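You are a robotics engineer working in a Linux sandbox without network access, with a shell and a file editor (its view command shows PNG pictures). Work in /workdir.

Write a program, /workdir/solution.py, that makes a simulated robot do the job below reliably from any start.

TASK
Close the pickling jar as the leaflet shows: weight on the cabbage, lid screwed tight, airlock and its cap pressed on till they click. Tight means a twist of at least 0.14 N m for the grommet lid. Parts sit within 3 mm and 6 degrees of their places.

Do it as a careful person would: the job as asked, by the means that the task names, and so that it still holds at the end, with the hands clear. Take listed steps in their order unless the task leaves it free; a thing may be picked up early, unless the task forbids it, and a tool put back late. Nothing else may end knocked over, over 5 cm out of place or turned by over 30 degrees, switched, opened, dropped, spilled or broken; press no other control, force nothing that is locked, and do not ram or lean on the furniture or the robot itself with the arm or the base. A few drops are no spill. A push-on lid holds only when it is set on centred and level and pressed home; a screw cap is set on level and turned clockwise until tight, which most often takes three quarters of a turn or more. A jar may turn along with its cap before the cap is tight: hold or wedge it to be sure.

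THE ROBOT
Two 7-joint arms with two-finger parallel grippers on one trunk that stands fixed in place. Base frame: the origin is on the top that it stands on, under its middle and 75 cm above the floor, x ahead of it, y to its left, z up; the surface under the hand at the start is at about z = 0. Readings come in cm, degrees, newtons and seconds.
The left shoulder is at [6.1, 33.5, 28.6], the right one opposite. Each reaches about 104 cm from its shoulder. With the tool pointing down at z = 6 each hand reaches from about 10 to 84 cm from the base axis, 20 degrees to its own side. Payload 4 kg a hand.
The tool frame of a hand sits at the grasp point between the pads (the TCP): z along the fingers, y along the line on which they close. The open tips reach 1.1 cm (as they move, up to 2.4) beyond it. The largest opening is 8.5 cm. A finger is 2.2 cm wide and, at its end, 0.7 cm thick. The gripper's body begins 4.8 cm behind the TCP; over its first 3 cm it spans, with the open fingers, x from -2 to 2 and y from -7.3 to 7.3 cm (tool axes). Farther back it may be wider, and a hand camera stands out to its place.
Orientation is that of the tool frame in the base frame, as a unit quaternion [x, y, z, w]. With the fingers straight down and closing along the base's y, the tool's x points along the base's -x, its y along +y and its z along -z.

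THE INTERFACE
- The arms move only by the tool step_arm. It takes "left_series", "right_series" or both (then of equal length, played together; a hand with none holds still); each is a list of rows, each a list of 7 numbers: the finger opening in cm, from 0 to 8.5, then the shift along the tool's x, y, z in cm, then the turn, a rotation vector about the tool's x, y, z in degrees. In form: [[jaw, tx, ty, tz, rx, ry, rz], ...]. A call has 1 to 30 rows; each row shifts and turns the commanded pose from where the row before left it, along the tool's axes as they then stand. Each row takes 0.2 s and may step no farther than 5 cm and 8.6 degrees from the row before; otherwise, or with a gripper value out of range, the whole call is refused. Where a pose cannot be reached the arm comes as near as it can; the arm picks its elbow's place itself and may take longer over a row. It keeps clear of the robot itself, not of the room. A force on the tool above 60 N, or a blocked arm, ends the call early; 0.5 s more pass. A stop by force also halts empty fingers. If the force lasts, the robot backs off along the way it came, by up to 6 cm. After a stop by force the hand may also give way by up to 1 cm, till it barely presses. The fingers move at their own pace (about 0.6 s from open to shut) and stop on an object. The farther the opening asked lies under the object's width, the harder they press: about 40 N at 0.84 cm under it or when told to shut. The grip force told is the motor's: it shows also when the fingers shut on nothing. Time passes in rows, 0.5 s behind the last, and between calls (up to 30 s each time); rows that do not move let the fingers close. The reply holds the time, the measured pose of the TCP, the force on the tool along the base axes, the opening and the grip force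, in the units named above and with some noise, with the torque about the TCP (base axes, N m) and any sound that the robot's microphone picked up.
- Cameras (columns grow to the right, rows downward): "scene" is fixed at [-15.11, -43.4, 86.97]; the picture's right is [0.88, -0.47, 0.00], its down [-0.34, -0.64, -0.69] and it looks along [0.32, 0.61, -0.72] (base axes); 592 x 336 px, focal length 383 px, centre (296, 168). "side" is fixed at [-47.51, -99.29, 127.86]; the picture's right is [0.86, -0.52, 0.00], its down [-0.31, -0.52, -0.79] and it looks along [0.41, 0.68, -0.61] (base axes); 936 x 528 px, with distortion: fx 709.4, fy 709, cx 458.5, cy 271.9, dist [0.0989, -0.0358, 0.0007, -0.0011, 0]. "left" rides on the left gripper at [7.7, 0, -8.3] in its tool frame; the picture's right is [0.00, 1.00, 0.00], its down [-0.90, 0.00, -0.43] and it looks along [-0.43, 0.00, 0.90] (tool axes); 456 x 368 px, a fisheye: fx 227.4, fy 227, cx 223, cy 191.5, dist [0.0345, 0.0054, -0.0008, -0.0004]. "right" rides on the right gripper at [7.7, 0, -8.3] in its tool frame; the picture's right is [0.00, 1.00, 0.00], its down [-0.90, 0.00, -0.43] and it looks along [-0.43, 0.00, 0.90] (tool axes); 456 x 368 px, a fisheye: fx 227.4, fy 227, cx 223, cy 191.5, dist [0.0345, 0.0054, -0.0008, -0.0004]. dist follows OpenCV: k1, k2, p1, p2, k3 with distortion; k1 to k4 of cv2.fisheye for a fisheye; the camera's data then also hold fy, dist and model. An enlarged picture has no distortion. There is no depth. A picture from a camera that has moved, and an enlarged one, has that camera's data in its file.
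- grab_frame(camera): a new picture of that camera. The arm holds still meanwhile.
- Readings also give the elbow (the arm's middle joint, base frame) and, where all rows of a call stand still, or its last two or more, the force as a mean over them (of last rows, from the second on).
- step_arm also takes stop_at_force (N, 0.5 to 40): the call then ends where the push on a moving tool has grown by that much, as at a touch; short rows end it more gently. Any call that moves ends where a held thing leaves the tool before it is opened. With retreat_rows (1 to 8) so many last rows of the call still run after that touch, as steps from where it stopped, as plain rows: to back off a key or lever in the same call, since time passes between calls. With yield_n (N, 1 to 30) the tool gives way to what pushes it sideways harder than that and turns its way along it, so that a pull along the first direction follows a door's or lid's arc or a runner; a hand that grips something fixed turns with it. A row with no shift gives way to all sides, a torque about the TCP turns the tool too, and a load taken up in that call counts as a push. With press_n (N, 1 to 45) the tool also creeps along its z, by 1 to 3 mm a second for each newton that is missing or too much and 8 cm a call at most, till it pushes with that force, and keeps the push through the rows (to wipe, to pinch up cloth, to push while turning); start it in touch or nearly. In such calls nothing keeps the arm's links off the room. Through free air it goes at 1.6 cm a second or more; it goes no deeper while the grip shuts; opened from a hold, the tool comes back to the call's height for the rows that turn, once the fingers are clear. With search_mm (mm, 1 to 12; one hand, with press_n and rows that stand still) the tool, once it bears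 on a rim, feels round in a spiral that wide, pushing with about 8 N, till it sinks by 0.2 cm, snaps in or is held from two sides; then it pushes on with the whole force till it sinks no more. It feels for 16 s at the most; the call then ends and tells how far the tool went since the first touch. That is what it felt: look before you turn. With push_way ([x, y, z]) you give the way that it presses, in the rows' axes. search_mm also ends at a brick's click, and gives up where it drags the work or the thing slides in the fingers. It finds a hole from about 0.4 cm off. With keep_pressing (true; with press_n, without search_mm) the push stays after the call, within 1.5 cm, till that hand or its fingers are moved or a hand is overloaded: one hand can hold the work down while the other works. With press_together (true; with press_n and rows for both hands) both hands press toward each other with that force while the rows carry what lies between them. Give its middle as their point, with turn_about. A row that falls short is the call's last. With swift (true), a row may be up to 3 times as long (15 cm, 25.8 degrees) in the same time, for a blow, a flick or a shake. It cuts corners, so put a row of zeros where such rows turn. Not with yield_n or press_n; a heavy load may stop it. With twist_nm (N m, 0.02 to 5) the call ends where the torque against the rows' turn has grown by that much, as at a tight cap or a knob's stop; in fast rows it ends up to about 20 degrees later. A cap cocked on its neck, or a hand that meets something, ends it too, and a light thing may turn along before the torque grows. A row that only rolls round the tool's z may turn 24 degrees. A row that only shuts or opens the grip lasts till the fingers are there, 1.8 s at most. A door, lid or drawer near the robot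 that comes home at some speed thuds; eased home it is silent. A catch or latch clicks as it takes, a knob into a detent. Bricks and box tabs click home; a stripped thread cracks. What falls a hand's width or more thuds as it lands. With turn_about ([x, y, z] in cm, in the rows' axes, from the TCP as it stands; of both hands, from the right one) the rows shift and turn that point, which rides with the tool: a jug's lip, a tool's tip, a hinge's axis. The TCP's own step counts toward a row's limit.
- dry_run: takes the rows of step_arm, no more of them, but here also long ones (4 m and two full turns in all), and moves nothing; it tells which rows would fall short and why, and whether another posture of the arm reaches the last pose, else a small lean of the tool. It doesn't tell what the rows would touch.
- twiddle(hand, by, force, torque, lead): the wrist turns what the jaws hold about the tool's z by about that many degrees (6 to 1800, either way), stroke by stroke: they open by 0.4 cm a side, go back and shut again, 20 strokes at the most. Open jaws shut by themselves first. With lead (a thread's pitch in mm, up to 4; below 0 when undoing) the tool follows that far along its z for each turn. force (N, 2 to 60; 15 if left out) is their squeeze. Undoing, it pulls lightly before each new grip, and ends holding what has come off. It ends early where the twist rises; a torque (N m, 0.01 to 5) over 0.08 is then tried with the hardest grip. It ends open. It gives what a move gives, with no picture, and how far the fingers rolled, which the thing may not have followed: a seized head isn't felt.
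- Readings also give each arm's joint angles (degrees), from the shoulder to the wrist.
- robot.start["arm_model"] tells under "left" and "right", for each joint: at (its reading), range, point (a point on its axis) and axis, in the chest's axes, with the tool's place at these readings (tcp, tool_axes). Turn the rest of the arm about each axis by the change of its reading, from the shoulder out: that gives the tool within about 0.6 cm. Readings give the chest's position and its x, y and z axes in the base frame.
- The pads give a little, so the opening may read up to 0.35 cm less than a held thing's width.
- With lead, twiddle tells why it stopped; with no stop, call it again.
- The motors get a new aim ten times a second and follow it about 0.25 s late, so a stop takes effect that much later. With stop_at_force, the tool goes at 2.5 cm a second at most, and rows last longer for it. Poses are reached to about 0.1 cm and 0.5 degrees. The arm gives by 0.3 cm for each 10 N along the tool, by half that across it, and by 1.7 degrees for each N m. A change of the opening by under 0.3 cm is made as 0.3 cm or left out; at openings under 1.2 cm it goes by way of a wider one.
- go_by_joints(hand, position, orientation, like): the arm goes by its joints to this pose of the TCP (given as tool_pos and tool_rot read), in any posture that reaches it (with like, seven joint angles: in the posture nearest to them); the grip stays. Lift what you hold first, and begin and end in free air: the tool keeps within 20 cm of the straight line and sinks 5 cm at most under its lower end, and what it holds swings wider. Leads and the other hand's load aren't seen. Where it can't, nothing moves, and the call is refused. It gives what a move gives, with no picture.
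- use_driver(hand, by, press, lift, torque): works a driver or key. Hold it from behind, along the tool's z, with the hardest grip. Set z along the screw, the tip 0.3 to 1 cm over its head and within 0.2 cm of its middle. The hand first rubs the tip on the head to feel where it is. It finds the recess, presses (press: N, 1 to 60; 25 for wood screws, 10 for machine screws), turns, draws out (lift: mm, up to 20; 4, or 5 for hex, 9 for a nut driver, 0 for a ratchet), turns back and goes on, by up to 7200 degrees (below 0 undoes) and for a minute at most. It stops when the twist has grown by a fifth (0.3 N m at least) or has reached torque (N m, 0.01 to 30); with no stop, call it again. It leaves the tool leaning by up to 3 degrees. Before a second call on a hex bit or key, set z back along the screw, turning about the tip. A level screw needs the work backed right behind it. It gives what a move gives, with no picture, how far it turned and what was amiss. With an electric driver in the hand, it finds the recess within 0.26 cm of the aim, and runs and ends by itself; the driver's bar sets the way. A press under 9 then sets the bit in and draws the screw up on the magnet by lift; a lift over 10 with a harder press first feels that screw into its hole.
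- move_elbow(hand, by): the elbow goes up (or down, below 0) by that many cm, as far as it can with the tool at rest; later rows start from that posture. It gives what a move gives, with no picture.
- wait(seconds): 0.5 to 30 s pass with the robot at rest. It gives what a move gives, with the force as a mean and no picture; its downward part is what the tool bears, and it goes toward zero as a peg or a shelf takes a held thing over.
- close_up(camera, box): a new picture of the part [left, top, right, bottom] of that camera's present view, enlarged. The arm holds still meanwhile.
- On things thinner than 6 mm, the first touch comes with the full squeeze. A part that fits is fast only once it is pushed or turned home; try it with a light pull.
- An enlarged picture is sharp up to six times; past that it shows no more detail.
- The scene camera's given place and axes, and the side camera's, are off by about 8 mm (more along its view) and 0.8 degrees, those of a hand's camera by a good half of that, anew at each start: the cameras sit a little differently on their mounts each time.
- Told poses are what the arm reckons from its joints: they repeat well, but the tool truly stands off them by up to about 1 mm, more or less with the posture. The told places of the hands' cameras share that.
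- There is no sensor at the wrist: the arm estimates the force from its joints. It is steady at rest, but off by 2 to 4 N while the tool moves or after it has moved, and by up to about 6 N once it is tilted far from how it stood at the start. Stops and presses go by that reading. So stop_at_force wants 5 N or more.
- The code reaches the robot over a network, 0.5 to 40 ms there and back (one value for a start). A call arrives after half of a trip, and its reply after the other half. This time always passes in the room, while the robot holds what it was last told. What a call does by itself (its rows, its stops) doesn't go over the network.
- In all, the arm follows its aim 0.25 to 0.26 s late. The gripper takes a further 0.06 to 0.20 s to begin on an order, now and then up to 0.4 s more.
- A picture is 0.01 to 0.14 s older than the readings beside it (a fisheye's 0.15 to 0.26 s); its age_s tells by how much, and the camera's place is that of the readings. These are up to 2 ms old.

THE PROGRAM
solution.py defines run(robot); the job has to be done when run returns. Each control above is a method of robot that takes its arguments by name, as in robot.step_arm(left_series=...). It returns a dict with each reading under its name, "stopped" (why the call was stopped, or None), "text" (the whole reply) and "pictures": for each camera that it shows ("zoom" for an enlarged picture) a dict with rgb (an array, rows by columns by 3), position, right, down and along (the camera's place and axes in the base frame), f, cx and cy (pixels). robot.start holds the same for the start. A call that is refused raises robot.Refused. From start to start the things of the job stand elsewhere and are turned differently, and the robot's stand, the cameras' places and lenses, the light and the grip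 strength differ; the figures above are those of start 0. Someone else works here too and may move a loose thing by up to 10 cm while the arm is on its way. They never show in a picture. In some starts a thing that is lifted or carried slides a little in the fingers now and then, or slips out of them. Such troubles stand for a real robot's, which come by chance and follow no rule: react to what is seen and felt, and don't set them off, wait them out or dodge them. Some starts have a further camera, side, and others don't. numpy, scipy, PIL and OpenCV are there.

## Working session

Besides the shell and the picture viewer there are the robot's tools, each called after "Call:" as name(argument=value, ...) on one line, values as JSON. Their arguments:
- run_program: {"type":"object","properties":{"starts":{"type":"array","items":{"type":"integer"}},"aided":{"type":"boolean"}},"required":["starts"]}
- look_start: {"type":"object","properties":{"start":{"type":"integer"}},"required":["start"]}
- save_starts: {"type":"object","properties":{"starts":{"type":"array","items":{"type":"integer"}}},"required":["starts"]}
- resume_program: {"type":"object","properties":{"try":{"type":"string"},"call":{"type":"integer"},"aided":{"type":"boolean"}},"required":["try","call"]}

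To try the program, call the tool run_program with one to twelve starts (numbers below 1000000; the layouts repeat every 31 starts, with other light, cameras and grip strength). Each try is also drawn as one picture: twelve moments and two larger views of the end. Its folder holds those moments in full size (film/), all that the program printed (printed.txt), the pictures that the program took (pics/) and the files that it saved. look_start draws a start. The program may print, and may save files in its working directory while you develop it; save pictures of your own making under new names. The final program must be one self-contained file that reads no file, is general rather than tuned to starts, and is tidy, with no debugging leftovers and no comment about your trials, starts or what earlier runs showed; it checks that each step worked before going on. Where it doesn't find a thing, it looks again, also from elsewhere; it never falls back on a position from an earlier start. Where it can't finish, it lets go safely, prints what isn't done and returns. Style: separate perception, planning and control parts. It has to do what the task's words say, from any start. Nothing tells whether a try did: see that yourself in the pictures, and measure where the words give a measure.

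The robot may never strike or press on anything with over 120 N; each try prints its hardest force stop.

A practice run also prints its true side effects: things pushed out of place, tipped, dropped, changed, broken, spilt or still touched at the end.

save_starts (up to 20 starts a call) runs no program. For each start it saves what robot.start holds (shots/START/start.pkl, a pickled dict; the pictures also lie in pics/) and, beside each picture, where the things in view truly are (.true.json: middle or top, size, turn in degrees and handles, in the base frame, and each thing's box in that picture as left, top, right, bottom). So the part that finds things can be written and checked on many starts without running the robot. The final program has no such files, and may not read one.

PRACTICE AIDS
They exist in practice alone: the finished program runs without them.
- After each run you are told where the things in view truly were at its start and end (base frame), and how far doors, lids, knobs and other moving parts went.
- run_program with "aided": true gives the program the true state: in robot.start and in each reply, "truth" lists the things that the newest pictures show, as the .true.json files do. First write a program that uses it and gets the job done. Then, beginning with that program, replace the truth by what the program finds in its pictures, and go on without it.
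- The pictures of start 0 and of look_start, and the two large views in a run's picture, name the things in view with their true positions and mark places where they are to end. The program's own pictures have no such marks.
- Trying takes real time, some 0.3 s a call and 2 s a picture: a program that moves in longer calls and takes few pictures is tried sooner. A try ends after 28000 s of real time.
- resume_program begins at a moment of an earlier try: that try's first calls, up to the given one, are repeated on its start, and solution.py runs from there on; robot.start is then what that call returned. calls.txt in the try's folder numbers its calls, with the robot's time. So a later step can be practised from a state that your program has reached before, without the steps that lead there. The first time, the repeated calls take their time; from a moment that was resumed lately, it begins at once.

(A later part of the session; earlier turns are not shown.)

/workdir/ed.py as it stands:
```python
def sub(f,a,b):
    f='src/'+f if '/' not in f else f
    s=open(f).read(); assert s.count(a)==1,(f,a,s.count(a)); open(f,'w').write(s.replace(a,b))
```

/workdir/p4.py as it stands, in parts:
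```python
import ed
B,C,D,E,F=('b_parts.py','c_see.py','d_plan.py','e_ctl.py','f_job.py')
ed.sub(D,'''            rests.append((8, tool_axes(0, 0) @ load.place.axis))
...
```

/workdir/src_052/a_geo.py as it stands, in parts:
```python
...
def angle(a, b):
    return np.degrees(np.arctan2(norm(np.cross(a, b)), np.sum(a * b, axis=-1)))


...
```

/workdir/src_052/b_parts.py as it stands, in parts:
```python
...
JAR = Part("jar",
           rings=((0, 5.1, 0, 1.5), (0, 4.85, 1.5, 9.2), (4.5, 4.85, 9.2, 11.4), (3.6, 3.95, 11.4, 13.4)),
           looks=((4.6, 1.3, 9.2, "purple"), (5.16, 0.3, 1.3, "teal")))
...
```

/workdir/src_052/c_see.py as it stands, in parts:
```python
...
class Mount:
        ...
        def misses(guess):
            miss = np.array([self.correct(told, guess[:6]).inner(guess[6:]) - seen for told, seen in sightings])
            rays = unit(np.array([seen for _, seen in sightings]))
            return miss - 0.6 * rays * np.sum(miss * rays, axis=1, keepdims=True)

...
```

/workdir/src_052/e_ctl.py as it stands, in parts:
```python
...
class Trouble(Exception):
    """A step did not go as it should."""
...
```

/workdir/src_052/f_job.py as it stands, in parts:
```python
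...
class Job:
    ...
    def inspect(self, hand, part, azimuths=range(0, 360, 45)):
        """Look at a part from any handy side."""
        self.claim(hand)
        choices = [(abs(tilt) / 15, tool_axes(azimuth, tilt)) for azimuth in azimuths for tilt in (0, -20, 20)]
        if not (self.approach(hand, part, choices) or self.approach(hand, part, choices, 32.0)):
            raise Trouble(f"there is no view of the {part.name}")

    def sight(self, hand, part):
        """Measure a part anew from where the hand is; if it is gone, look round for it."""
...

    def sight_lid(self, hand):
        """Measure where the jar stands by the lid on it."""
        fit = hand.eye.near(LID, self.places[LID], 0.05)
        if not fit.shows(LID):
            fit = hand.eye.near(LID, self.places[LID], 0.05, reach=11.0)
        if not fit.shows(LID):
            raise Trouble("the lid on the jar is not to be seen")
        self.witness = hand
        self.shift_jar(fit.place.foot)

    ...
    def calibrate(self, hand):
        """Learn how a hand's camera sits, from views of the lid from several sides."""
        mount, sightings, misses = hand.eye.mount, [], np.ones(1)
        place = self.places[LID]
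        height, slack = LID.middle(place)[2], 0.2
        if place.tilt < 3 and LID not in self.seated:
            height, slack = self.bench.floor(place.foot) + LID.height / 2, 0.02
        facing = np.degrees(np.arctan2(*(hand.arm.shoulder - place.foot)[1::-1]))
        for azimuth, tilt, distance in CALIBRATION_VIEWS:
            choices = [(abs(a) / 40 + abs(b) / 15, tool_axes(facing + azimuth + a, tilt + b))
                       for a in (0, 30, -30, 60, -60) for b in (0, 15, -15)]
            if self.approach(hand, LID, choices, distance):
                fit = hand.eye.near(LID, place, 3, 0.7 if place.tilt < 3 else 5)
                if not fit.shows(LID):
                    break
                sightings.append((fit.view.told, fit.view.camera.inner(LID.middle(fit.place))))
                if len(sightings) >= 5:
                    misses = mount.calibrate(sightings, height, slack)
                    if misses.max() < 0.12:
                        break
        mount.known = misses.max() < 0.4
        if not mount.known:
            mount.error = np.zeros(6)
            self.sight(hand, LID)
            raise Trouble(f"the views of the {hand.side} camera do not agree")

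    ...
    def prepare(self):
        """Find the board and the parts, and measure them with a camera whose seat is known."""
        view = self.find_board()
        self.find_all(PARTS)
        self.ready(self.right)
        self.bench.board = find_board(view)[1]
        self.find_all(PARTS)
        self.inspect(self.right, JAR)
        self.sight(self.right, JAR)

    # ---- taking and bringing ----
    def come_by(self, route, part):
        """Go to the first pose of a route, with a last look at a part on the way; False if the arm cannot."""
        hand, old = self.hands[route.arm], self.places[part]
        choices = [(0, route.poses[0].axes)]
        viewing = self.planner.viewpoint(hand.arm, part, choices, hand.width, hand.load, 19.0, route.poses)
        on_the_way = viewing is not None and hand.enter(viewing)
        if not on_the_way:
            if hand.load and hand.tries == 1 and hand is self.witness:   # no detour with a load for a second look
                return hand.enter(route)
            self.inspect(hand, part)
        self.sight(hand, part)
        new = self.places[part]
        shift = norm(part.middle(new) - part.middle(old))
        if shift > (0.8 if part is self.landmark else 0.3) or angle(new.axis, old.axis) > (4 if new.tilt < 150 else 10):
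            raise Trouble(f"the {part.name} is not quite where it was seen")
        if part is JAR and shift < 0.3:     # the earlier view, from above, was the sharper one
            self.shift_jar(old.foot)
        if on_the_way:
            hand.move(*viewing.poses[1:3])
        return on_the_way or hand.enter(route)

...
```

```bash
cd /workdir; cat > /tmp/e1.py <<'EOF'
import ed
ed.sub('f_job.py','''        if shift > (0.8 if part is self.landmark else 0.3) or angle(new.axis, old.axis) > (4 if new.tilt < 150 else 10):
            raise Trouble(f"the {part.name} is not quite where it was seen")
        if part is JAR and shift < 0.3:     # the earlier view, from above, was the sharper one
''','''        if shift > (0.6 if part is self.landmark else 0.3) or angle(new.axis, old.axis) > (4 if new.tilt < 150 else 10):
            if part is JAR:
                self.measure_jar(hand)
            raise Trouble(f"the {part.name} is not quite where it was seen")
        if part is JAR:     # the earlier view, from above, was the sharper one
''')
ed.sub('f_job.py','''        self.inspect(self.right, JAR)
        self.sight(self.right, JAR)
''','''        self.measure_jar(self.right)
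''')
ed.sub('f_job.py','''    def sight_lid(self, hand):''','''    def measure_jar(self, hand):
        self.inspect(hand, JAR)
        self.sight(hand, JAR)

    def sight_lid(self, hand):''')
ed.sub('f_job.py','if misses.max() < 0.12:','if misses.max() < 0.06:')
EOF
PYTHONPATH=/workdir python3 /tmp/e1.py; grep -v "move err" runs/052_start100/log.txt | awk '/STEP airlock/{p=1} /STEP float/{p=0} p' | cut -c1-200
```

```text
 278.9  360 #173 STEP airlock cup
 278.9  363 #173  pickups airlock cup deliveries 3s [('right', 3.5, 90, 0, 8.5), ('right', 3.5, -90, 0, 8.6), ('right', 3.5, 90, 0, 8.7)]
 297.6  378 #180    fit see airlock cup q1.00 s0.88 [16.71 17.56  2.89] t90.7 err [-0.07 -0.05  0.04] true tilt 91 r [85, 36, -3, 93, 15, 53, 156]
 302.6  383 #183     step 12 {'stop_at_force': 6.0} [15.0, 12.33, 5.85] F [-0.7, 0.2, 2.7] T 0.08 w 5.47 ['stopped in row 11 (right hand): the force on the tool changed by as much as was asked; the']
 303.7  385 #184     step 4 {'stop_at_force': 6.0} [14.91, 12.31, 5.83] F [-0.4, 0.6, 2.0] T 0.01 w 5.47 ['stopped in row 3 (right hand): the force on the tool changed by as much as was asked; the ']
 303.7  385 #184 TROUBLE the fingers met something on the way to the airlock cup
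 307.1  390 #186  pickups airlock cup deliveries 2s [('right', 3.5, 90, 0, 8.1), ('right', 3.5, 90, 0, 8.3), ('right', 3.5, 90, 0, 8.3)]
 313.6  397 #191    fit see airlock cup q0.32 s0.27 [20.69 13.36  3.1 ] t93.3 err [-1.    2.47 -0.05] true tilt 90 r [85, 36, -2, 92, 14, 54, 158]
 313.6  400 #193    fit see airlock cup q0.00 s0.00 [22.   -0.4   2.85] t90.0 err [  9.1  -11.3   -0.05] true tilt 90 r [85, 36, -2, 92, 14, 54, 158]
 313.6  401 #194    fit see airlock cup q0.99 s0.88 [17.15 15.22  2.81] t89.5 err [-0.05 -0.08 -0.06] true tilt 90 r [85, 36, -2, 92, 14, 54, 158]
 313.6  401 #194 TROUBLE the airlock cup is not quite where it was seen
 317.5  408 #195  pickups airlock cup deliveries 4s []
 317.5  413 #195  pickups airlock cup set_downs 5s [('right', 3.5, -99, 0, 7.7), ('right', 3.5, -107, 0, 8.3), ('right', 3.5, -99, 0, 8.4)]
 338.4  429 #201    fit see airlock cup q0.99 s0.85 [17.13 15.21  2.92] t91.0 err [-0.04 -0.09 -0.05] true tilt 90 r [85, 28, -2, 94, 13, 68, -2]
 344.6  433 #204     step 13 {'stop_at_force': 6.0} [16.99, 9.93, 4.72] F [-0.7, -0.7, -0.8] T 0.16 w 4.67 
 346.0  435 #205   grip right airlock cup 3.48 [17.    9.93  4.72]
 360.9  456 #210     swing with load True
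 368.9  466 #213     step 23 {'stop_at_force': 6.0} [28.38, 23.75, 4.63] F [-0.7, -1.5, 1.5] T -0.07 w 3.45 
 387.3  482 #221    fit see airlock cup q0.99 s0.88 [28.23 18.43  2.85] t90.2 err [ 0.05 -0.07 -0.06] true tilt 90 r [72, 35, -2, 88, 1, 57, 16]
 387.3  485 #221  pickups airlock cup deliveries 3s [('right', 3.5, 90, 0, 7.6), ('right', 3.5, 90, 0, 8.3), ('right', 3.5, 99, 0, 8.4)]
 399.4  495 #228    fit see airlock cup q0.98 s0.91 [28.18 18.47  2.81] t89.5 err [ 0.01 -0.03 -0.05] true tilt 90 r [60, 47, -1, 69, 2, 64, 28]
 405.2  500 #231     step 12 {'stop_at_force': 6.0} [28.24, 23.94, 4.17] F [-2.3, -0.1, -0.7] T -0.07 w 5.53 
 406.9  503 #232   grip right airlock cup 3.35 [28.24 23.95  4.2 ]
 410.1  508 #236    fit held airlock cup q1.00 s0.90 [26.47  8.6   4.84] t90.3 err [ 0.01 -0.1   0.01] true tilt 90 r [66, 43, -1, 91, 1, 45, 22]
 410.1  508 #236   viewpoint lid 0.0s None
 421.6  522 #238     swing with load True
 421.6  522 #239   REFUSED go_by_joints it found no way there; nothing moved
 421.6  522 #240   REFUSED go_by_joints it found no way there; nothing moved
 425.4  527 #241     swing with load True
 429.4  531 #242     swing with load True
 429.4  531 #242     swing with load True
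 429.4  532 #243   REFUSED go_by_joints it found no way there; nothing moved
 429.4  532 #244   REFUSED go_by_joints it found no way there; nothing moved
 429.4  532 #244     swing with load False
 429.4  532 #244     swing with load False
 429.4  532 #244     swing with load False
 429.4  532 #244   enter failed [22.79  0.96 24.35]
 429.4  532 #244 TROUBLE the arm cannot bring the airlock cup to the jar
 429.4  532 #244   viewpoint lid 0.0s None
 429.4  533 #245   REFUSED go_by_joints it found no way there; nothing moved
 436.6  541 #246     swing with load True
 442.1  548 #247     swing with load True
 442.1  548 #247     swing with load True
 445.6  553 #251    fit see lid q1.00 s0.92 [22.11  2.15 13.32] t0.1 err [ 0.01 -0.05  0.02] true tilt 0 offjar [0. 0.] r [72, 15, 0, 92, 0, 73, -117]
 447.5  556 #253   REFUSED go_by_joints it found no way there; nothing moved
 453.6  564 #254     swing with load True
 458.9  572 #255     swing with load True
 458.9  572 #255     swing with load True
 462.7  578 #260    fit held airlock cup q0.54 s0.41 [20.88  4.46 19.32] t25.0 err [ 1.16 -1.97  2.51] true tilt 47 offjar [-1.5  2.6] r [11, 50, -2, 128, 108, -90, -1]
 462.7  579 #261    fit see lid q0.00 s0.00 [22.11  2.15 13.31] t0.0 err [ 0.01 -0.05  0.01] true tilt 0 offjar [0. 0.] r [11, 50, -2, 128, 108, -90, -1]
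 466.7  584 #263     step 25 {'stop_at_force': 6.0} [22.77, 0.97, 21.79] F [-1.2, 0.2, -1.8] T -0.11 w 3.35 ['stopped in row 10 (right hand): the force on the tool changed by as much as was asked; the
 467.9  586 #264     step 18 {'stop_at_force': 6.0} [22.7, 0.99, 21.72] F [-1.1, 1.1, -0.7] T -0.09 w 3.35 ['stopped in row 4 (right hand): the force on the tool changed by as much as was asked; the '
 473.6  597 #265     step 3 {'press_n': 10, 'search_mm': 5} [22.62, 1.06, 20.29] F [-1.7, -0.6, -0.3] T -0.38 w 3.35 ['the right tool went since the first touch: [-0.09, 0.1, -1.38]', 'stopped in row 
 473.6  597 #265 TROUBLE the airlock cup did not come to sit in its place
 476.5  601 #266     step 12 {'press_n': 3} [22.58, 1.08, 20.24] F [-2.0, -0.7, 2.7] T -0.43 w 3.35 
 479.4  607 #269   REFUSED go_by_joints it found no way there; nothing moved
 479.4  607 #270   REFUSED go_by_joints it found no way there; nothing moved
 483.3  611 #271     swing with load True
 483.3  612 #272   REFUSED go_by_joints it found no way there; nothing moved
 483.3  612 #272     swing with load False
 483.3  612 #272     swing with load False
 483.3  612 #272     swing with load False
 483.3  612 #272   enter failed [27.38 17.98  7.22]
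 484.2  613 #274   REFUSED go_by_joints it found no way there; nothing moved
 484.2  613 #275   REFUSED go_by_joints it found no way there; nothing moved
 486.8  616 #276     swing with load True
 490.0  621 #277     swing with load True
 490.0  621 #277     swing with load True
 494.2  626 #278     swing with load True
 494.2  626 #278     swing with load True
 499.2  633 #281     step 22 {'stop_at_force': 6.0} [33.53, 9.28, 6.74] F [-0.9, -1.0, -0.4] T -0.1 w 3.35 ['stopped in row 7 (right hand): the force on the tool changed by as much as was asked; the '
 500.8  635 #282     step 19 {'stop_at_force': 6.0} [33.54, 9.23, 6.49] F [-0.2, -0.2, 0.2] T 0.06 w 3.35 ['stopped in row 6 (right hand): the force on the tool changed by as much as was asked; the ']
 502.3  638 #283     step 18 {'stop_at_force': 6.0} [33.53, 9.19, 6.48] F [-0.4, -0.6, 1.2] T 0.09 w 3.35 ['stopped in row 4 (right hand): the force on the tool changed by as much as was asked; the ']
 521.4  654 #291    fit see airlock cup q0.96 s0.87 [34.66  1.48  2.96] t91.5 err [ 0.05 -0.03 -0.05] true tilt 90 r [56, 32, 1, 90, 0, 58, -146]
 521.4  657 #291  pickups airlock cup deliveries 4s [('right', 3.5, 90, 0, 4.2), ('left', 3.5, 90, 0, 4.2), ('right', 3.5, 81, 0, 6.4)]
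 542.3  673 #298    fit see airlock cup q0.98 s0.93 [34.66  1.46  2.8 ] t89.4 err [ 0.04 -0.04 -0.06] true tilt 90 r [50, 31, -2, 99, 2, 51, 36]
 548.1  676 #301     step 13 {'stop_at_force': 6.0} [34.76, 6.93, 4.06] F [0.4, -0.7, 0.9] T -0.03 w 5.55 
 549.9  678 #302   grip right airlock cup 3.4 [34.76  6.93  4.04]
 553.0  683 #306    fit held airlock cup q0.99 s0.88 [34.72  1.11  8.87] t90.1 err [ 0.01 -0.09 -0.03] true tilt 91 r [52, 37, -2, 94, 1, 48, 34]
 553.0  683 #306   viewpoint lid 0.0s None
 564.2  695 #309     swing with load True
 564.2  695 #310   REFUSED go_by_joints it found no way there; nothing moved
 564.2  695 #311   REFUSED go_by_joints it found no way there; nothing moved
 567.9  699 #312     swing with load True
 572.5  705 #313     swing with load True
 572.5  705 #313     swing with load True
 572.5  705 #314   REFUSED go_by_joints it found no way there; nothing moved
 577.3  711 #315     swing with load True
 580.6  715 #316     swing with load True
 580.6  715 #316     swing with load True
 580.6  715 #316     swing with load True
 584.4  720 #321    fit held airlock cup q1.00 s0.88 [22.03  2.13 18.87] t0.5 err [-0.04  0.   -0.13] true tilt 0 offjar [ 0.  -0.1] r [11, 50, -2, 129, 107, -90, -2]
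 584.4  721 #322    fit see lid q0.00 s0.00 [22.11  2.15 13.31] t0.0 err [ 0.01 -0.05  0.01] true tilt 0 offjar [0. 0.] r [11, 50, -2, 129, 107, -90, -2]
 590.6  730 #324     step 25 {'stop_at_force': 6.0} [22.75, 1.12, 19.87] F [-0.9, 0.2, 0.7] T -0.17 w 3.4 ['stopped in row 23 (right hand): the force on the tool changed by as much as was asked; the']
 591.9  732 #325     step 5 {'stop_at_force': 6.0} [22.72, 1.2, 19.91] F [-0.4, 0.6, 0.4] T -0.22 w 3.4 ['stopped in row 4 (right hand): the force on the tool changed by as much as was asked; the ']
 593.6  735 #326     step 6 {'press_n': 12} [22.71, 1.2, 19.87] F [-0.7, -0.8, 11.7] T -0.03 w 3.4 
 595.4  738 #327     step 6 {'press_n': 18} [22.74, 1.17, 19.85] F [-0.3, 0.2, 17.8] T 0.09 w 3.4 
 597.1  741 #328     step 6 {'press_n': 24} [22.74, 1.17, 19.85] F [0.1, -0.2, 22.5] T 0.06 w 3.4 
 597.1  741 #328   let go airlock cup off -0.05 [-0.05  0.14] tilt 1.0
 600.1  745 #329     step 12 {'press_n': 3} [22.78, 1.16, 19.89] F [-1.5, 2.3, 2.2] T -0.02 w 3.4 
 616.4  757 #337    fit see lid q1.00 s0.81 [22.16  2.14 13.31] t0.2 err [ 0.06 -0.06  0.01] true tilt 0 offjar [0. 0.] r [64, 10, -1, 82, 0, 88, -110]
 616.4  758 #338    fit see airlock cup q1.00 s0.98 [22.12  2.16 14.33] t0.1 err [-0.07 -0.03 -0.07] true tilt 0 offjar [0.1 0. ] r [64, 10, -1, 82, 0, 88, -110]
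 616.4  758 #338   checked airlock cup [-0.03  0.03  0.  ]
 616.4  758 #338 PRESS_HOME
 616.4  758 #338  from_above 0s [('right', 0, 0, -2.3), ('right', 0, 0, -1.5), ('right', -5, 0, -1.2)]
 625.4  765 #344    fit see lid q1.00 s0.80 [22.15  2.16 13.31] t0.2 err [ 0.05 -0.05  0.01] true tilt 0 offjar [0. 0.] r [55, 4, -6, 114, 0, 62, -31]
 633.7  771 #347     step 22 {'stop_at_force': 6.0} [22.13, 2.19, 25.6] F [0.1, -0.8, 0.5] T -0.13 w 2.67 ['stopped in row 22 (right hand): the force on the tool changed by as much as was asked; the']
 634.9  773 #348     step 3 {'stop_at_force': 6.0} [22.16, 2.2, 25.6] F [-0.1, -1.1, 0.4] T 0.01 w 2.67 ['stopped in row 3 (right hand): the force on the tool changed by as much as was asked; the ']
 636.7  776 #349     step 6 {'press_n': 20} [22.21, 2.24, 25.54] F [-0.9, -3.0, 20.7] T 0.08 w 2.73 
 638.4  778 #350     step 6 {'press_n': 30} [22.3, 2.32, 25.48] F [-0.9, -4.3, 30.0] T 0.07 w 2.75 
 640.7  783 #351     step 6 {'press_n': 38} [22.19, 2.25, 25.44] F [-2.3, -8.1, 37.3] T 0.03 w 2.65 ['heard: snap']
 643.9  788 #352     step 12 {'press_n': 3} [22.19, 2.2, 25.49] F [-0.2, -1.1, 2.3] T -0.03 w 2.4 
 644.7  789 #353     step 3 {} [22.12, 2.16, 28.02] F [-1.4, -0.8, -1.3] T -0.04 w 2.73 ['stopped in row 3 (right hand): the held thing left the tool; the commanded pose is now the']
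 653.5  796 #359    fit see lid q1.00 s0.76 [22.12  2.19 13.3 ] t0.2 err [-0.07  0.    0.  ] true tilt 0 offjar [0. 0.] r [72, 24, 1, 73, 0, 82, -116]
 653.5  796 #360    fit see airlock cup q1.00 s0.91 [22.1   2.16 14.33] t0.3 err [-0.09 -0.01  0.03] true tilt 0 offjar [0. 0.] r [72, 24, 1, 73, 0, 82, -116]
 653.5  796 #360   checked airlock cup [-0.01 -0.01  0.  ]
```

```bash
cd /workdir; grep -H "fit held" runs/052_start*/log.txt runs/035_start*/log.txt runs/041*/log.txt runs/03[0-3]*/log.txt 2>/dev/null | awk '{for(i=1;i<=NF;i++) if($i ~ /^q[01]\./){q=substr($i,2)}; if(q<0.93) print}' | sed 's/runs.//;s/log.txt://' | cut -c1-175; grep -h "fit held" runs/052_start*/log.txt runs/035_start*/log.txt runs/041*/log.txt runs/03[0-3]*/log.txt| wc -l
```

```text
052_start100/ 462.7  578 #260    fit held airlock cup q0.54 s0.41 [20.88  4.46 19.32] t25.0 err [ 1.16 -1.97  2.51] true tilt 47 offjar [-1.5  2.6] r [11, 50, -2, 128, 108, -9
052_start101/ 329.3  438 #205    fit held airlock cup q0.92 s0.83 [22.16 -3.06 18.71] t5.2 err [ 0.07 -0.12 -0.01] true tilt 5 offjar [ 0.3 -0.3] r [4, 33, -17, 113, -44, 80, 
052_start106/ 848.9  987 #466    fit held float bell q0.86 s0.76 [21.82 -2.46 25.08] t2.0 err [-0.05  0.05 -0.02] true tilt 1 offjar [-0.1  0.2] r [5, 28, 2, 129, -62, 90, -20
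052_start97/ 195.3  220 #117    fit held lid q0.89 s0.71 [ 26.31 -27.08   3.17] t2.1 err [-0.06 -0.02 -0.03] true tilt 1 r [22, 20, 1, 143, 8, 21, 32]
052_start99/ 616.9  747 #345    fit held float bell q0.00 s0.00 [ 30.89 -24.31   4.14] t90.2 err [ 0.02 -0.11  0.03] true tilt 89 r [38, 28, 1, 130, 15, 28, 39]
052_start99/ 633.4  766 #352    fit held float bell q0.00 s0.00 [ 27.05 -32.6   25.07] t0.2 err [ 0.05 -0.09 -0.03] true tilt 1 offjar [0.  0.1] r [-73, 42, -34, 112, -27, 98,
035_start74/ 907.7 1347 #501    fit held vent cap q0.90 s0.85 [21.97 -2.78 25.2 ] t0.5 err [ 0.06 -0.07 -0.  ] true tilt 180 offjar [0.  0.2] r [71, 4, -5, 110, 17, 64, 97]
035_start74/1124.7 1693 #607    fit held vent cap q0.91 s0.85 [28.63 18.09  7.1 ] t0.2 err [ 0.03 -0.1  -0.1 ] true tilt 180 r [63, 40, 0, 91, -7, 40, 32]
035_start75/ 526.6  752 #298    fit held float bell q0.00 s0.00 [ 28.54 -14.72   8.13] t91.3 err [-0.11  0.08  0.08] true tilt 88 r [13, 21, -2, 133, -21, 35, -89]
035_start75/ 540.0  776 #307    fit held float bell q0.00 s0.00 [21.96 -3.   25.05] t0.4 err [-0.03 -0.08 -0.05] true tilt 3 offjar [0. 0.] r [15, 31, 16, 130, -63, 98, 166]
035_start75/ 579.4  830 #340    fit held vent cap q0.92 s0.81 [21.91 -2.98 25.11] t0.7 err [ 0.02 -0.08 -0.09] true tilt 0 offjar [-0.1  0. ] r [65, 6, 3, 105, -1, 68, 119]
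035_start76/ 835.8 1142 #493    fit held float bell q0.00 s0.00 [28.35 15.47  8.19] t90.4 err [ 0.03 -0.03 -0.03] true tilt 89 r [67, 48, -1, 73, 1, 60, 22]
035_start76/ 848.5 1157 #502    fit held float bell q0.00 s0.00 [21.96  2.17 25.06] t0.1 err [-0.04  0.07 -0.04] true tilt 1 offjar [0. 0.] r [143, -74, 104, 131, -37, 35, 129
035_start77/ 479.4  701 #278    fit held float bell q0.00 s0.00 [31.06 -6.84  8.19] t89.4 err [0.07 0.02 0.02] true tilt 90 r [82, 22, 8, 138, 58, 24, 51]
035_start77/ 488.8  719 #286    fit held float bell q0.00 s0.00 [27.09  7.13 24.99] t0.2 err [-0.01  0.02  0.19] true tilt 0 offjar [ 0.1 -0.1] r [-11, 33, -47, 112, -52, 57, 
041_start78/ 274.8  258 #152    fit held weight q0.91 s0.77 [ 31.08 -15.57   3.05] t0.8 err [ 0.06  0.04 -0.05] true tilt 0 r [29, 26, -4, 127, -3, 30, 141]
041_start80/1125.6 1421 #727    fit held float bell q0.00 s0.00 [23.82 -8.91  8.06] t90.7 err [-0.02  0.01 -0.07] true tilt 89 r [41, 28, -1, 116, -7, 44, -28]
041_start80/1201.9 1517 #765    fit held float bell q0.00 s0.00 [21.98  2.06 25.01] t0.1 err [-0.02  0.06  0.01] true tilt 2 offjar [ 0.  -0.1] r [11, 31, -2, 128, 110, -87, -
041_start81/ 241.0  260 #141    fit held lid q0.92 s0.74 [ 26.48 -27.28   3.1 ] t1.4 err [-0.   -0.05  0.  ] true tilt 0 r [20, 20, 1, 143, 6, 22, 25]
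297
```

```bash
cd /workdir; grep -v "move err" runs/052_start104/log.txt | awk '/STEP airlock/{p=1} /STEP vent/{p=0} p' | grep -v "swing with load\|REFUSED" | cut -c1-180
```

```text
 342.5  428 #183 STEP airlock cup
 342.5  432 #183  pickups airlock cup deliveries 4s [('right', 3.5, 99, 0, 11.0), ('right', 3.5, 107, 0, 11.4), ('right', 3.5, 107, 0, 11.7)]
 342.5  441 #183  pickups airlock cup set_downs 9s [('right', 3.5, -99, 0, 6.1), ('right', 3.5, 99, 0, 6.3), ('right', 3.5, -107, 0, 7.1)]
 363.1  457 #190    fit see airlock cup q0.99 s0.82 [18.91 -2.51  1.87] t91.7 err [-0.    0.04  0.05] true tilt 91 r [69, 15, -3, 129, -6, 42, -31]
 368.9  462 #193     step 13 {'stop_at_force': 6.0} [14.62, -5.83, 3.51] F [-1.6, 1.0, -1.2] T -0.13 w 4.68 
 371.5  464 #195 TROUBLE the fingers did not close on the airlock cup
 375.2  470 #197  pickups airlock cup deliveries 3s [('right', 3.5, 107, 0, 11.4), ('right', 3.5, 99, 0, 11.5), ('right', 3.5, 107, 0, 11.7)]
 375.2  481 #197  pickups airlock cup set_downs 10s [('right', 3.5, -99, 0, 6.1), ('right', 3.5, 99, 0, 6.6), ('right', 3.5, -107, 0, 7.3)]
 390.7  492 #203    fit see airlock cup q0.44 s0.27 [12.11 -6.16  1.03] t85.1 err [-4.2  -3.58 -0.39] true tilt 90 r [70, 15, -3, 130, -5, 41, -32]
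 390.7  495 #205    fit see airlock cup q0.44 s0.29 [-13.49   5.33   1.91] t92.1 err [-28.79   5.21  -0.05] true tilt 90 r [70, 15, -3, 130, -5, 41, -32]
 390.7  497 #206    fit see airlock cup q0.34 s0.19 [5.64 1.39 1.77] t90.2 err [-16.63  -2.38  -0.05] true tilt 90 r [70, 15, -3, 130, -5, 41, -32]
 390.7  499 #207    fit see airlock cup q0.38 s0.30 [ 18.84 -34.72   2.86] t90.1 err [ -0.87 -30.52   1.05] true tilt 90 r [70, 15, -3, 130, -5, 41, -32]
 390.7  501 #208    fit see airlock cup q0.85 s0.59 [22.96  2.88  0.3 ] t82.7 err [-0.09 -0.13 -0.94] true tilt 90 r [70, 15, -3, 130, -5, 41, -32]
 390.7  503 #209    fit see airlock cup q0.45 s0.30 [-1.64 -0.68  1.65] t88.7 err [-21.43  -5.28  -0.05] true tilt 90 r [70, 15, -3, 130, -5, 41, -32]
 390.7  503 #209 TROUBLE the airlock cup is not quite where it was seen
 397.6  511 #210  pickups airlock cup deliveries 6s [('left', 3.5, 65, 0, 6.8), ('right', 3.5, 90, 0, 7.9), ('right', 3.5, 81, 0, 8.3)]
 424.4  532 #217    fit see lid q1.00 s0.83 [ 27.36 -33.61  13.43] t0.2 err [ 0.25 -0.7   0.13] true tilt 0 offjar [0. 0.] l [77, 49, -3, 40, 14, 81, 128]
 430.5  538 #223    fit see lid q1.00 s0.82 [ 27.75 -33.43  13.46] t0.2 err [ 0.64 -0.53  0.16] true tilt 0 offjar [0. 0.] l [85, 35, 0, 47, 20, 97, 95]
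 441.2  546 #228    fit see lid q1.00 s0.78 [ 26.78 -32.3   13.28] t0.3 err [-0.31  0.6  -0.02] true tilt 0 offjar [0. 0.] l [73, 41, 0, 56, 0, 83, -46]
 447.9  553 #234    fit see lid q1.00 s0.79 [ 26.38 -32.55  13.09] t0.3 err [-0.71  0.35 -0.21] true tilt 0 offjar [0. 0.] l [87, 37, 1, 51, 14, 92, -88]
 454.3  559 #240    fit see lid q1.00 s0.79 [ 26.59 -33.32  13.58] t0.2 err [-0.5  -0.42  0.28] true tilt 0 offjar [0. 0.] l [63, 35, 0, 70, -28, 51, -127]
 454.3  559 #240   calib [ 0.4  -0.38 -0.14  0.51  0.14 -0.1 ] [0.02 0.03 0.02 0.02 0.01]
 471.4  573 #248    fit see airlock cup q0.91 s0.62 [23.04  2.91  1.74] t90.1 err [-0.04 -0.11 -0.06] true tilt 90 l [76, 24, 1, 115, 20, 50, 50]
 471.4  573 #248 TROUBLE the airlock cup is not quite where it was seen
 474.3  578 #249  pickups airlock cup deliveries 3s [('right', 3.5, 99, 0, 6.3), ('right', 3.5, -90, 0, 6.7), ('right', 3.5, -90, 0, 7.1)]
 507.3  602 #257    fit see airlock cup q0.97 s0.73 [23.13  2.96  1.73] t89.9 err [ 0.04 -0.04 -0.06] true tilt 90 r [61, 29, -4, 112, -3, 47, 157]
 512.6  606 #260     step 13 {'stop_at_force': 6.0} [19.21, -0.34, 2.97] F [-1.8, 0.5, 1.3] T 0.1 w 5.47 
 514.5  608 #261   grip right airlock cup 3.36 [19.21 -0.36  2.96]
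 519.2  615 #266    fit held airlock cup q1.00 s0.88 [29.37 -8.54  7.77] t90.0 err [ 0.07  0.06 -0.03] true tilt 90 r [32, 27, -19, 124, 11, 40, 161]
 519.2  616 #266   viewpoint lid 0.0s None
 536.9  637 #278   enter failed [ 26.87 -34.19  24.01]
 536.9  637 #278   viewpoint lid 0.0s None
 555.2  658 #285   enter failed [ 26.88 -31.64  24.01]
 555.2  658 #285   viewpoint lid 0.0s None
 561.0  667 #290    fit held airlock cup q0.99 s0.87 [ 27.09 -32.81  18.9 ] t0.2 err [-0.01 -0.03 -0.1 ] true tilt 1 offjar [0.  0.1] r [76, 66, 38, 113, 23, 92, -146]
 561.0  668 #291    fit see lid q0.00 s0.00 [ 27.1  -32.92  13.33] t0.0 err [ 0.   -0.02  0.03] true tilt 0 offjar [0. 0.] r [76, 66, 38, 113, 23, 92, -146]
 567.4  678 #293     step 25 {'stop_at_force': 6.0} [27.36, -31.68, 19.5] F [-4.6, -3.6, 1.0] T 0.69 w 3.36 ['stopped in row 24 (right hand): the force on the tool changed by as mu
 568.7  680 #294     step 5 {'stop_at_force': 6.0} [27.36, -31.69, 19.51] F [-5.3, -2.8, 0.7] T 0.76 w 3.36 ['stopped in row 4 (right hand): the force on the tool changed by as muc
 570.4  683 #295     step 6 {'press_n': 12} [27.36, -31.68, 19.48] F [-3.9, -2.1, 11.5] T 0.73 w 3.36 
 572.1  685 #296     step 6 {'press_n': 18} [27.35, -31.67, 19.47] F [-3.1, -1.3, 19.0] T 0.75 w 3.36 
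 573.8  688 #297     step 6 {'press_n': 24} [27.32, -31.7, 19.46] F [-2.7, -1.0, 23.9] T 0.74 w 3.36 
 573.8  688 #297   let go airlock cup off -0.06 [-0.01 -0.09] tilt 0.8
 576.8  692 #298     step 12 {'press_n': 3} [27.37, -31.68, 19.5] F [-5.3, -3.2, 3.5] T 0.8 w 3.36 
 588.1  702 #306    fit see lid q1.00 s0.86 [ 27.12 -32.92  13.33] t0.0 err [ 0.02 -0.02  0.03] true tilt 0 offjar [0. 0.] r [-5, -14, -1, 118, 0, 77, -131]
 588.1  703 #307    fit see airlock cup q0.63 s0.50 [ 27.32 -32.97  14.33] t0.7 err [ 0.08 -0.04 -0.07] true tilt 0 offjar [0.1 0. ] r [-5, -14, -1, 118, 0, 77, -131]
 588.1  704 #308    fit see airlock cup q0.93 s0.71 [ 28.95 -31.    15.42] t21.1 err [0.67 0.74 0.73] true tilt 0 offjar [0.1 0. ] r [-5, -14, -1, 118, 0, 77, -131]
 588.1  704 #308 TROUBLE the airlock cup does not sit in its place
 590.1  706 #309  pickups airlock cup deliveries 1s [('right', 3.5, -20, 0, 0.2), ('right', 3.5, 10, 0, 2.0), ('right', 3.5, -15, 0, 2.1)]
 602.7  715 #315    fit see airlock cup q0.38 s0.23 [ 27.96 -31.99  15.43] t21.2 err [-0.32 -0.25  0.73] true tilt 0 offjar [0.1 0. ] r [8, -16, 0, 111, -6, 88, 20]
 602.7  717 #316    fit see airlock cup q1.00 s0.93 [ 27.09 -32.99  14.58] t1.1 err [-0.07 -0.02  0.18] true tilt 0 offjar [0.1 0. ] r [8, -16, 0, 111, -6, 88, 20]
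 602.7  717 #316 TROUBLE the airlock cup is not quite where it was seen
 607.6  720 #321    fit see lid q1.00 s0.81 [ 27.1  -32.88  13.33] t0.1 err [0.   0.02 0.03] true tilt 0 offjar [0. 0.] r [0, -11, 0, 114, 0, 76, 0]
 607.6  721 #322    fit see airlock cup q0.99 s0.88 [ 27.12 -32.89  14.57] t0.5 err [-0.04  0.02  0.17] true tilt 0 offjar [0.1 0. ] r [0, -11, 0, 114, 0, 76, 0]
 607.6  721 #322   checked airlock cup [ 0.06 -0.01  0.  ]
 607.6  721 #322 PRESS_HOME
 607.6  721 #322  from_above 0s [('right', 0, 0, -1.2), ('right', -5, 0, -0.9), ('right', 5, 0, -0.8)]
 615.8  728 #329    fit see lid q1.00 s0.80 [ 27.13 -32.91  13.33] t0.2 err [ 0.03 -0.01  0.03] true tilt 0 offjar [0. 0.] r [-19, -9, 3, 126, 1, 64, 51]
 623.4  734 #332     step 22 {'stop_at_force': 6.0} [27.13, -32.98, 25.61] F [-2.4, 0.5, 2.3] T -0.04 w 2.76 ['stopped in row 22 (right hand): the force on the tool changed by as m
 624.5  736 #333     step 2 {'stop_at_force': 6.0} [27.14, -32.94, 25.61] F [-2.4, 1.0, 1.8] T -0.13 w 2.76 ['stopped in row 2 (right hand): the force on the tool changed by as muc
 626.3  739 #334     step 6 {'press_n': 20} [27.21, -32.96, 25.57] F [-4.0, 1.7, 18.6] T -0.11 w 2.76 
 628.0  742 #335     step 6 {'press_n': 30} [27.19, -32.96, 25.45] F [-6.8, 2.9, 30.6] T -0.11 w 2.57 ['heard: snap']
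 629.5  744 #336     step 12 {'press_n': 3} [27.11, -32.97, 25.44] F [-1.0, 0.7, 0.4] T -0.17 w 2.76 ['stopped in row 4 (right hand): the held thing left the tool; the commanded po
 634.9  749 #343    fit see lid q1.00 s0.83 [ 27.11 -32.91  13.32] t0.3 err [0.02 0.   0.02] true tilt 0 offjar [0. 0.] r [-2, -15, 1, 115, 0, 80, 48]
 634.9  750 #344    fit see airlock cup q1.00 s0.91 [ 27.1  -32.94  14.55] t0.8 err [0.05 0.   0.25] true tilt 0 offjar [0. 0.] r [-2, -15, 1, 115, 0, 80, 48]
 634.9  750 #344   checked airlock cup [0.03 0.01 0.  ]
 634.9  750 #344 STEP float bell
 634.9  751 #344  pickups float bell deliveries 1s []
 634.9  762 #344  pickups float bell set_downs 11s []
 634.9  767 #344  rakes 5s [('left', 8.5, array([ 11.18, -29.4 ,   2.7 ]), array([ 11.18, -23.  ,   2.7 ]), 1.7), ('right', 8.5, array([ 11.39, -29.2 ,   2.75]), array([ 11.39, -22
 671.7  794 #352    fit see float bell q1.00 s0.81 [ 16.49 -30.33   1.06] t90.2 err [-0.01 -0.07  0.05] true tilt 89 l [64, 40, -4, 82, -33, 51, -93]
 677.0  798 #354     step 14 {'stop_at_force': 6.0} [11.16, -29.34, 2.65] F [1.1, 0.3, 3.1] T -0.16 w 8.52 
 680.7  802 #355     step 16 {'stop_at_force': 6.0} [11.16, -23.04, 2.71] F [0.9, 1.0, 3.3] T -0.05 w 8.52 
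 701.1  818 #363    fit see float bell q1.00 s0.84 [ 15.44 -23.93   1.03] t89.6 err [-0.03  0.    0.05] true tilt 89 r [43, 7, -6, 138, 1, 35, -139]
 701.1  820 #363  pickups float bell deliveries 1s [('left', 0.8, -107, 0, 17.6)]
 724.0  837 #371    fit see float bell q1.00 s0.89 [ 15.51 -23.96   1.07] t90.5 err [ 0.05 -0.04  0.05] true tilt 89 l [70, 46, -3, 82, -20, 51, -89]
 729.4  841 #374     step 13 {'stop_at_force': 6.0} [11.83, -26.03, 2.91] F [0.1, 0.4, 1.3] T -0.07 w 2.23 
 730.7  842 #375   grip left float bell 0.77 [ 11.82 -26.     2.89]
 733.6  847 #379    fit held float bell q1.00 s0.92 [ 16.95 -23.13   6.85] t91.7 err [ 0.1  -0.03 -0.03] true tilt 89 l [74, 47, -1, 80, -19, 50, -92]
 733.6  847 #379   viewpoint lid 0.0s None
 741.8  857 #384    fit see lid q1.00 s0.71 [ 27.03 -32.93  13.31] t0.1 err [-0.07 -0.03  0.01] true tilt 0 offjar [0. 0.] l [69, 43, -18, 51, 12, 88, 7]
 766.1  884 #391   enter failed [ 25.68 -31.64  29.22]
 766.1  884 #391 TROUBLE the arm cannot bring the float bell to the jar
 766.1  885 #391   viewpoint lid 0.0s None
 779.1  901 #398    fit see lid q1.00 s0.72 [ 27.07 -32.93  13.31] t0.0 err [-0.03 -0.03  0.01] true tilt 0 offjar [0. 0.] l [76, 42, -2, 51, 2, 88, 12]
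 803.2  927 #405   enter failed [ 25.6  -31.66  29.22]
 803.2  927 #405 TROUBLE the arm cannot bring the float bell to the jar
 825.5  952 #411     step 21 {'stop_at_force': 6.0} [35.11, -16.85, 4.11] F [0.2, 2.0, 5.0] T 0.08 w 0.77 
 839.2  963 #419    fit see float bell q1.00 s0.88 [ 30.95 -16.83   2.12] t89.3 err [-0.05 -0.05  0.05] true tilt 89 l [57, 38, -2, 82, 1, 61, 31]
 839.2  967 #419  pickups float bell deliveries 4s [('right', 0.8, 81, 0, 8.8), ('right', 0.8, -73, 0, 9.3), ('right', 0.8, 81, 0, 9.3)]
 839.2  974 #419  pickups float bell set_downs 7s [('right', 2.1, 81, 0, 3.3), ('right', 2.1, 81, 0, 4.4), ('right', 2.1, 73, 0, 4.5)]
 869.8  995 #427    fit see float bell q1.00 s0.79 [ 30.94 -16.73   2.09] t88.8 err [-0.06  0.02  0.05] true tilt 89 r [26, 22, -2, 119, -4, 46, -24]
 875.1 1000 #430     step 13 {'stop_at_force': 6.0} [32.91, -16.74, 4.02] F [-2.5, -0.4, -0.7] T 0.09 w 3.65 
 876.5 1001 #431   grip right float bell 1.92 [ 32.88 -16.75   3.99]
 885.0 1016 #436     step 22 {'stop_at_force': 6.0} [32.95, -16.98, 4.0] F [-1.3, 1.0, 3.1] T 0.15 w 1.92 
 899.3 1030 #444    fit see float bell q1.00 s0.93 [ 31.02 -16.97   2.12] t89.3 err [0.02 0.03 0.05] true tilt 89 r [27, 15, -1, 124, 0, 42, 62]
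 899.3 1034 #444  pickups float bell deliveries 4s [('right', 0.8, -73, 0, 8.4), ('right', 0.8, -73, 0, 8.6), ('right', 0.8, 81, 0, 8.9)]
 916.4 1047 #451    fit see float bell q1.00 s0.93 [ 31.02 -16.97   2.11] t89.1 err [0.02 0.03 0.05] true tilt 89 r [20, 31, -3, 108, -6, 56, 161]
 921.7 1051 #454     step 13 {'stop_at_force': 6.0} [36.64, -16.95, 3.98] F [-0.8, -2.5, -1.4] T -0.11 w 2.35 
 923.0 1053 #455   grip right float bell 0.77 [ 36.64 -16.96   3.99]
 925.8 1057 #459    fit held float bell q1.00 s0.94 [ 28.84 -21.94   4.11] t89.7 err [-0.06  0.05 -0.08] true tilt 89 r [8, 35, -12, 117, 3, 44, 159]
 925.8 1058 #459   viewpoint lid 0.0s None
 936.3 1070 #464    fit see lid q1.00 s0.83 [ 27.16 -32.89  13.34] t0.2 err [0.06 0.   0.04] true tilt 0 offjar [0. 0.] r [-28, -17, -2, 126, 0, 71, 26]
 947.6 1085 #471    fit held float bell q1.00 s0.91 [ 27.2  -32.82  25.05] t0.8 err [-0.03  0.01 -0.05] true tilt 1 offjar [0.1 0.1] r [97, 32, 46, 124, 31, 86, 38]
 947.6 1085 #471    fit see lid q0.00 s0.00 [ 27.16 -32.89  13.33] t0.0 err [0.06 0.01 0.03] true tilt 0 offjar [0. 0.] r [97, 32, 46, 124, 31, 86, 38]
 951.6 1090 #473     step 13 {'stop_at_force': 6.0} [26.85, -30.98, 25.42] F [-2.9, -2.3, 1.0] T 0.71 w 0.77 
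 951.6 1090 #473   let go float bell off 1.58 [0.02 0.05] tilt 0.1
 963.7 1099 #481    fit see lid q1.00 s0.98 [ 27.14 -32.91  13.34] t0.0 err [ 0.04 -0.01  0.04] true tilt 0 offjar [0. 0.] r [-18, -12, 3, 109, 0, 83, 110]
 963.7 1100 #482    fit see float bell q1.00 s0.92 [ 27.18 -32.78  18.13] t0.3 err [0.07 0.03 0.03] true tilt 0 offjar [0.  0.1] r [-18, -12, 3, 109, 0, 83, 110]
 963.7 1100 #482   checked float bell [0.04 0.13 0.  ]
```

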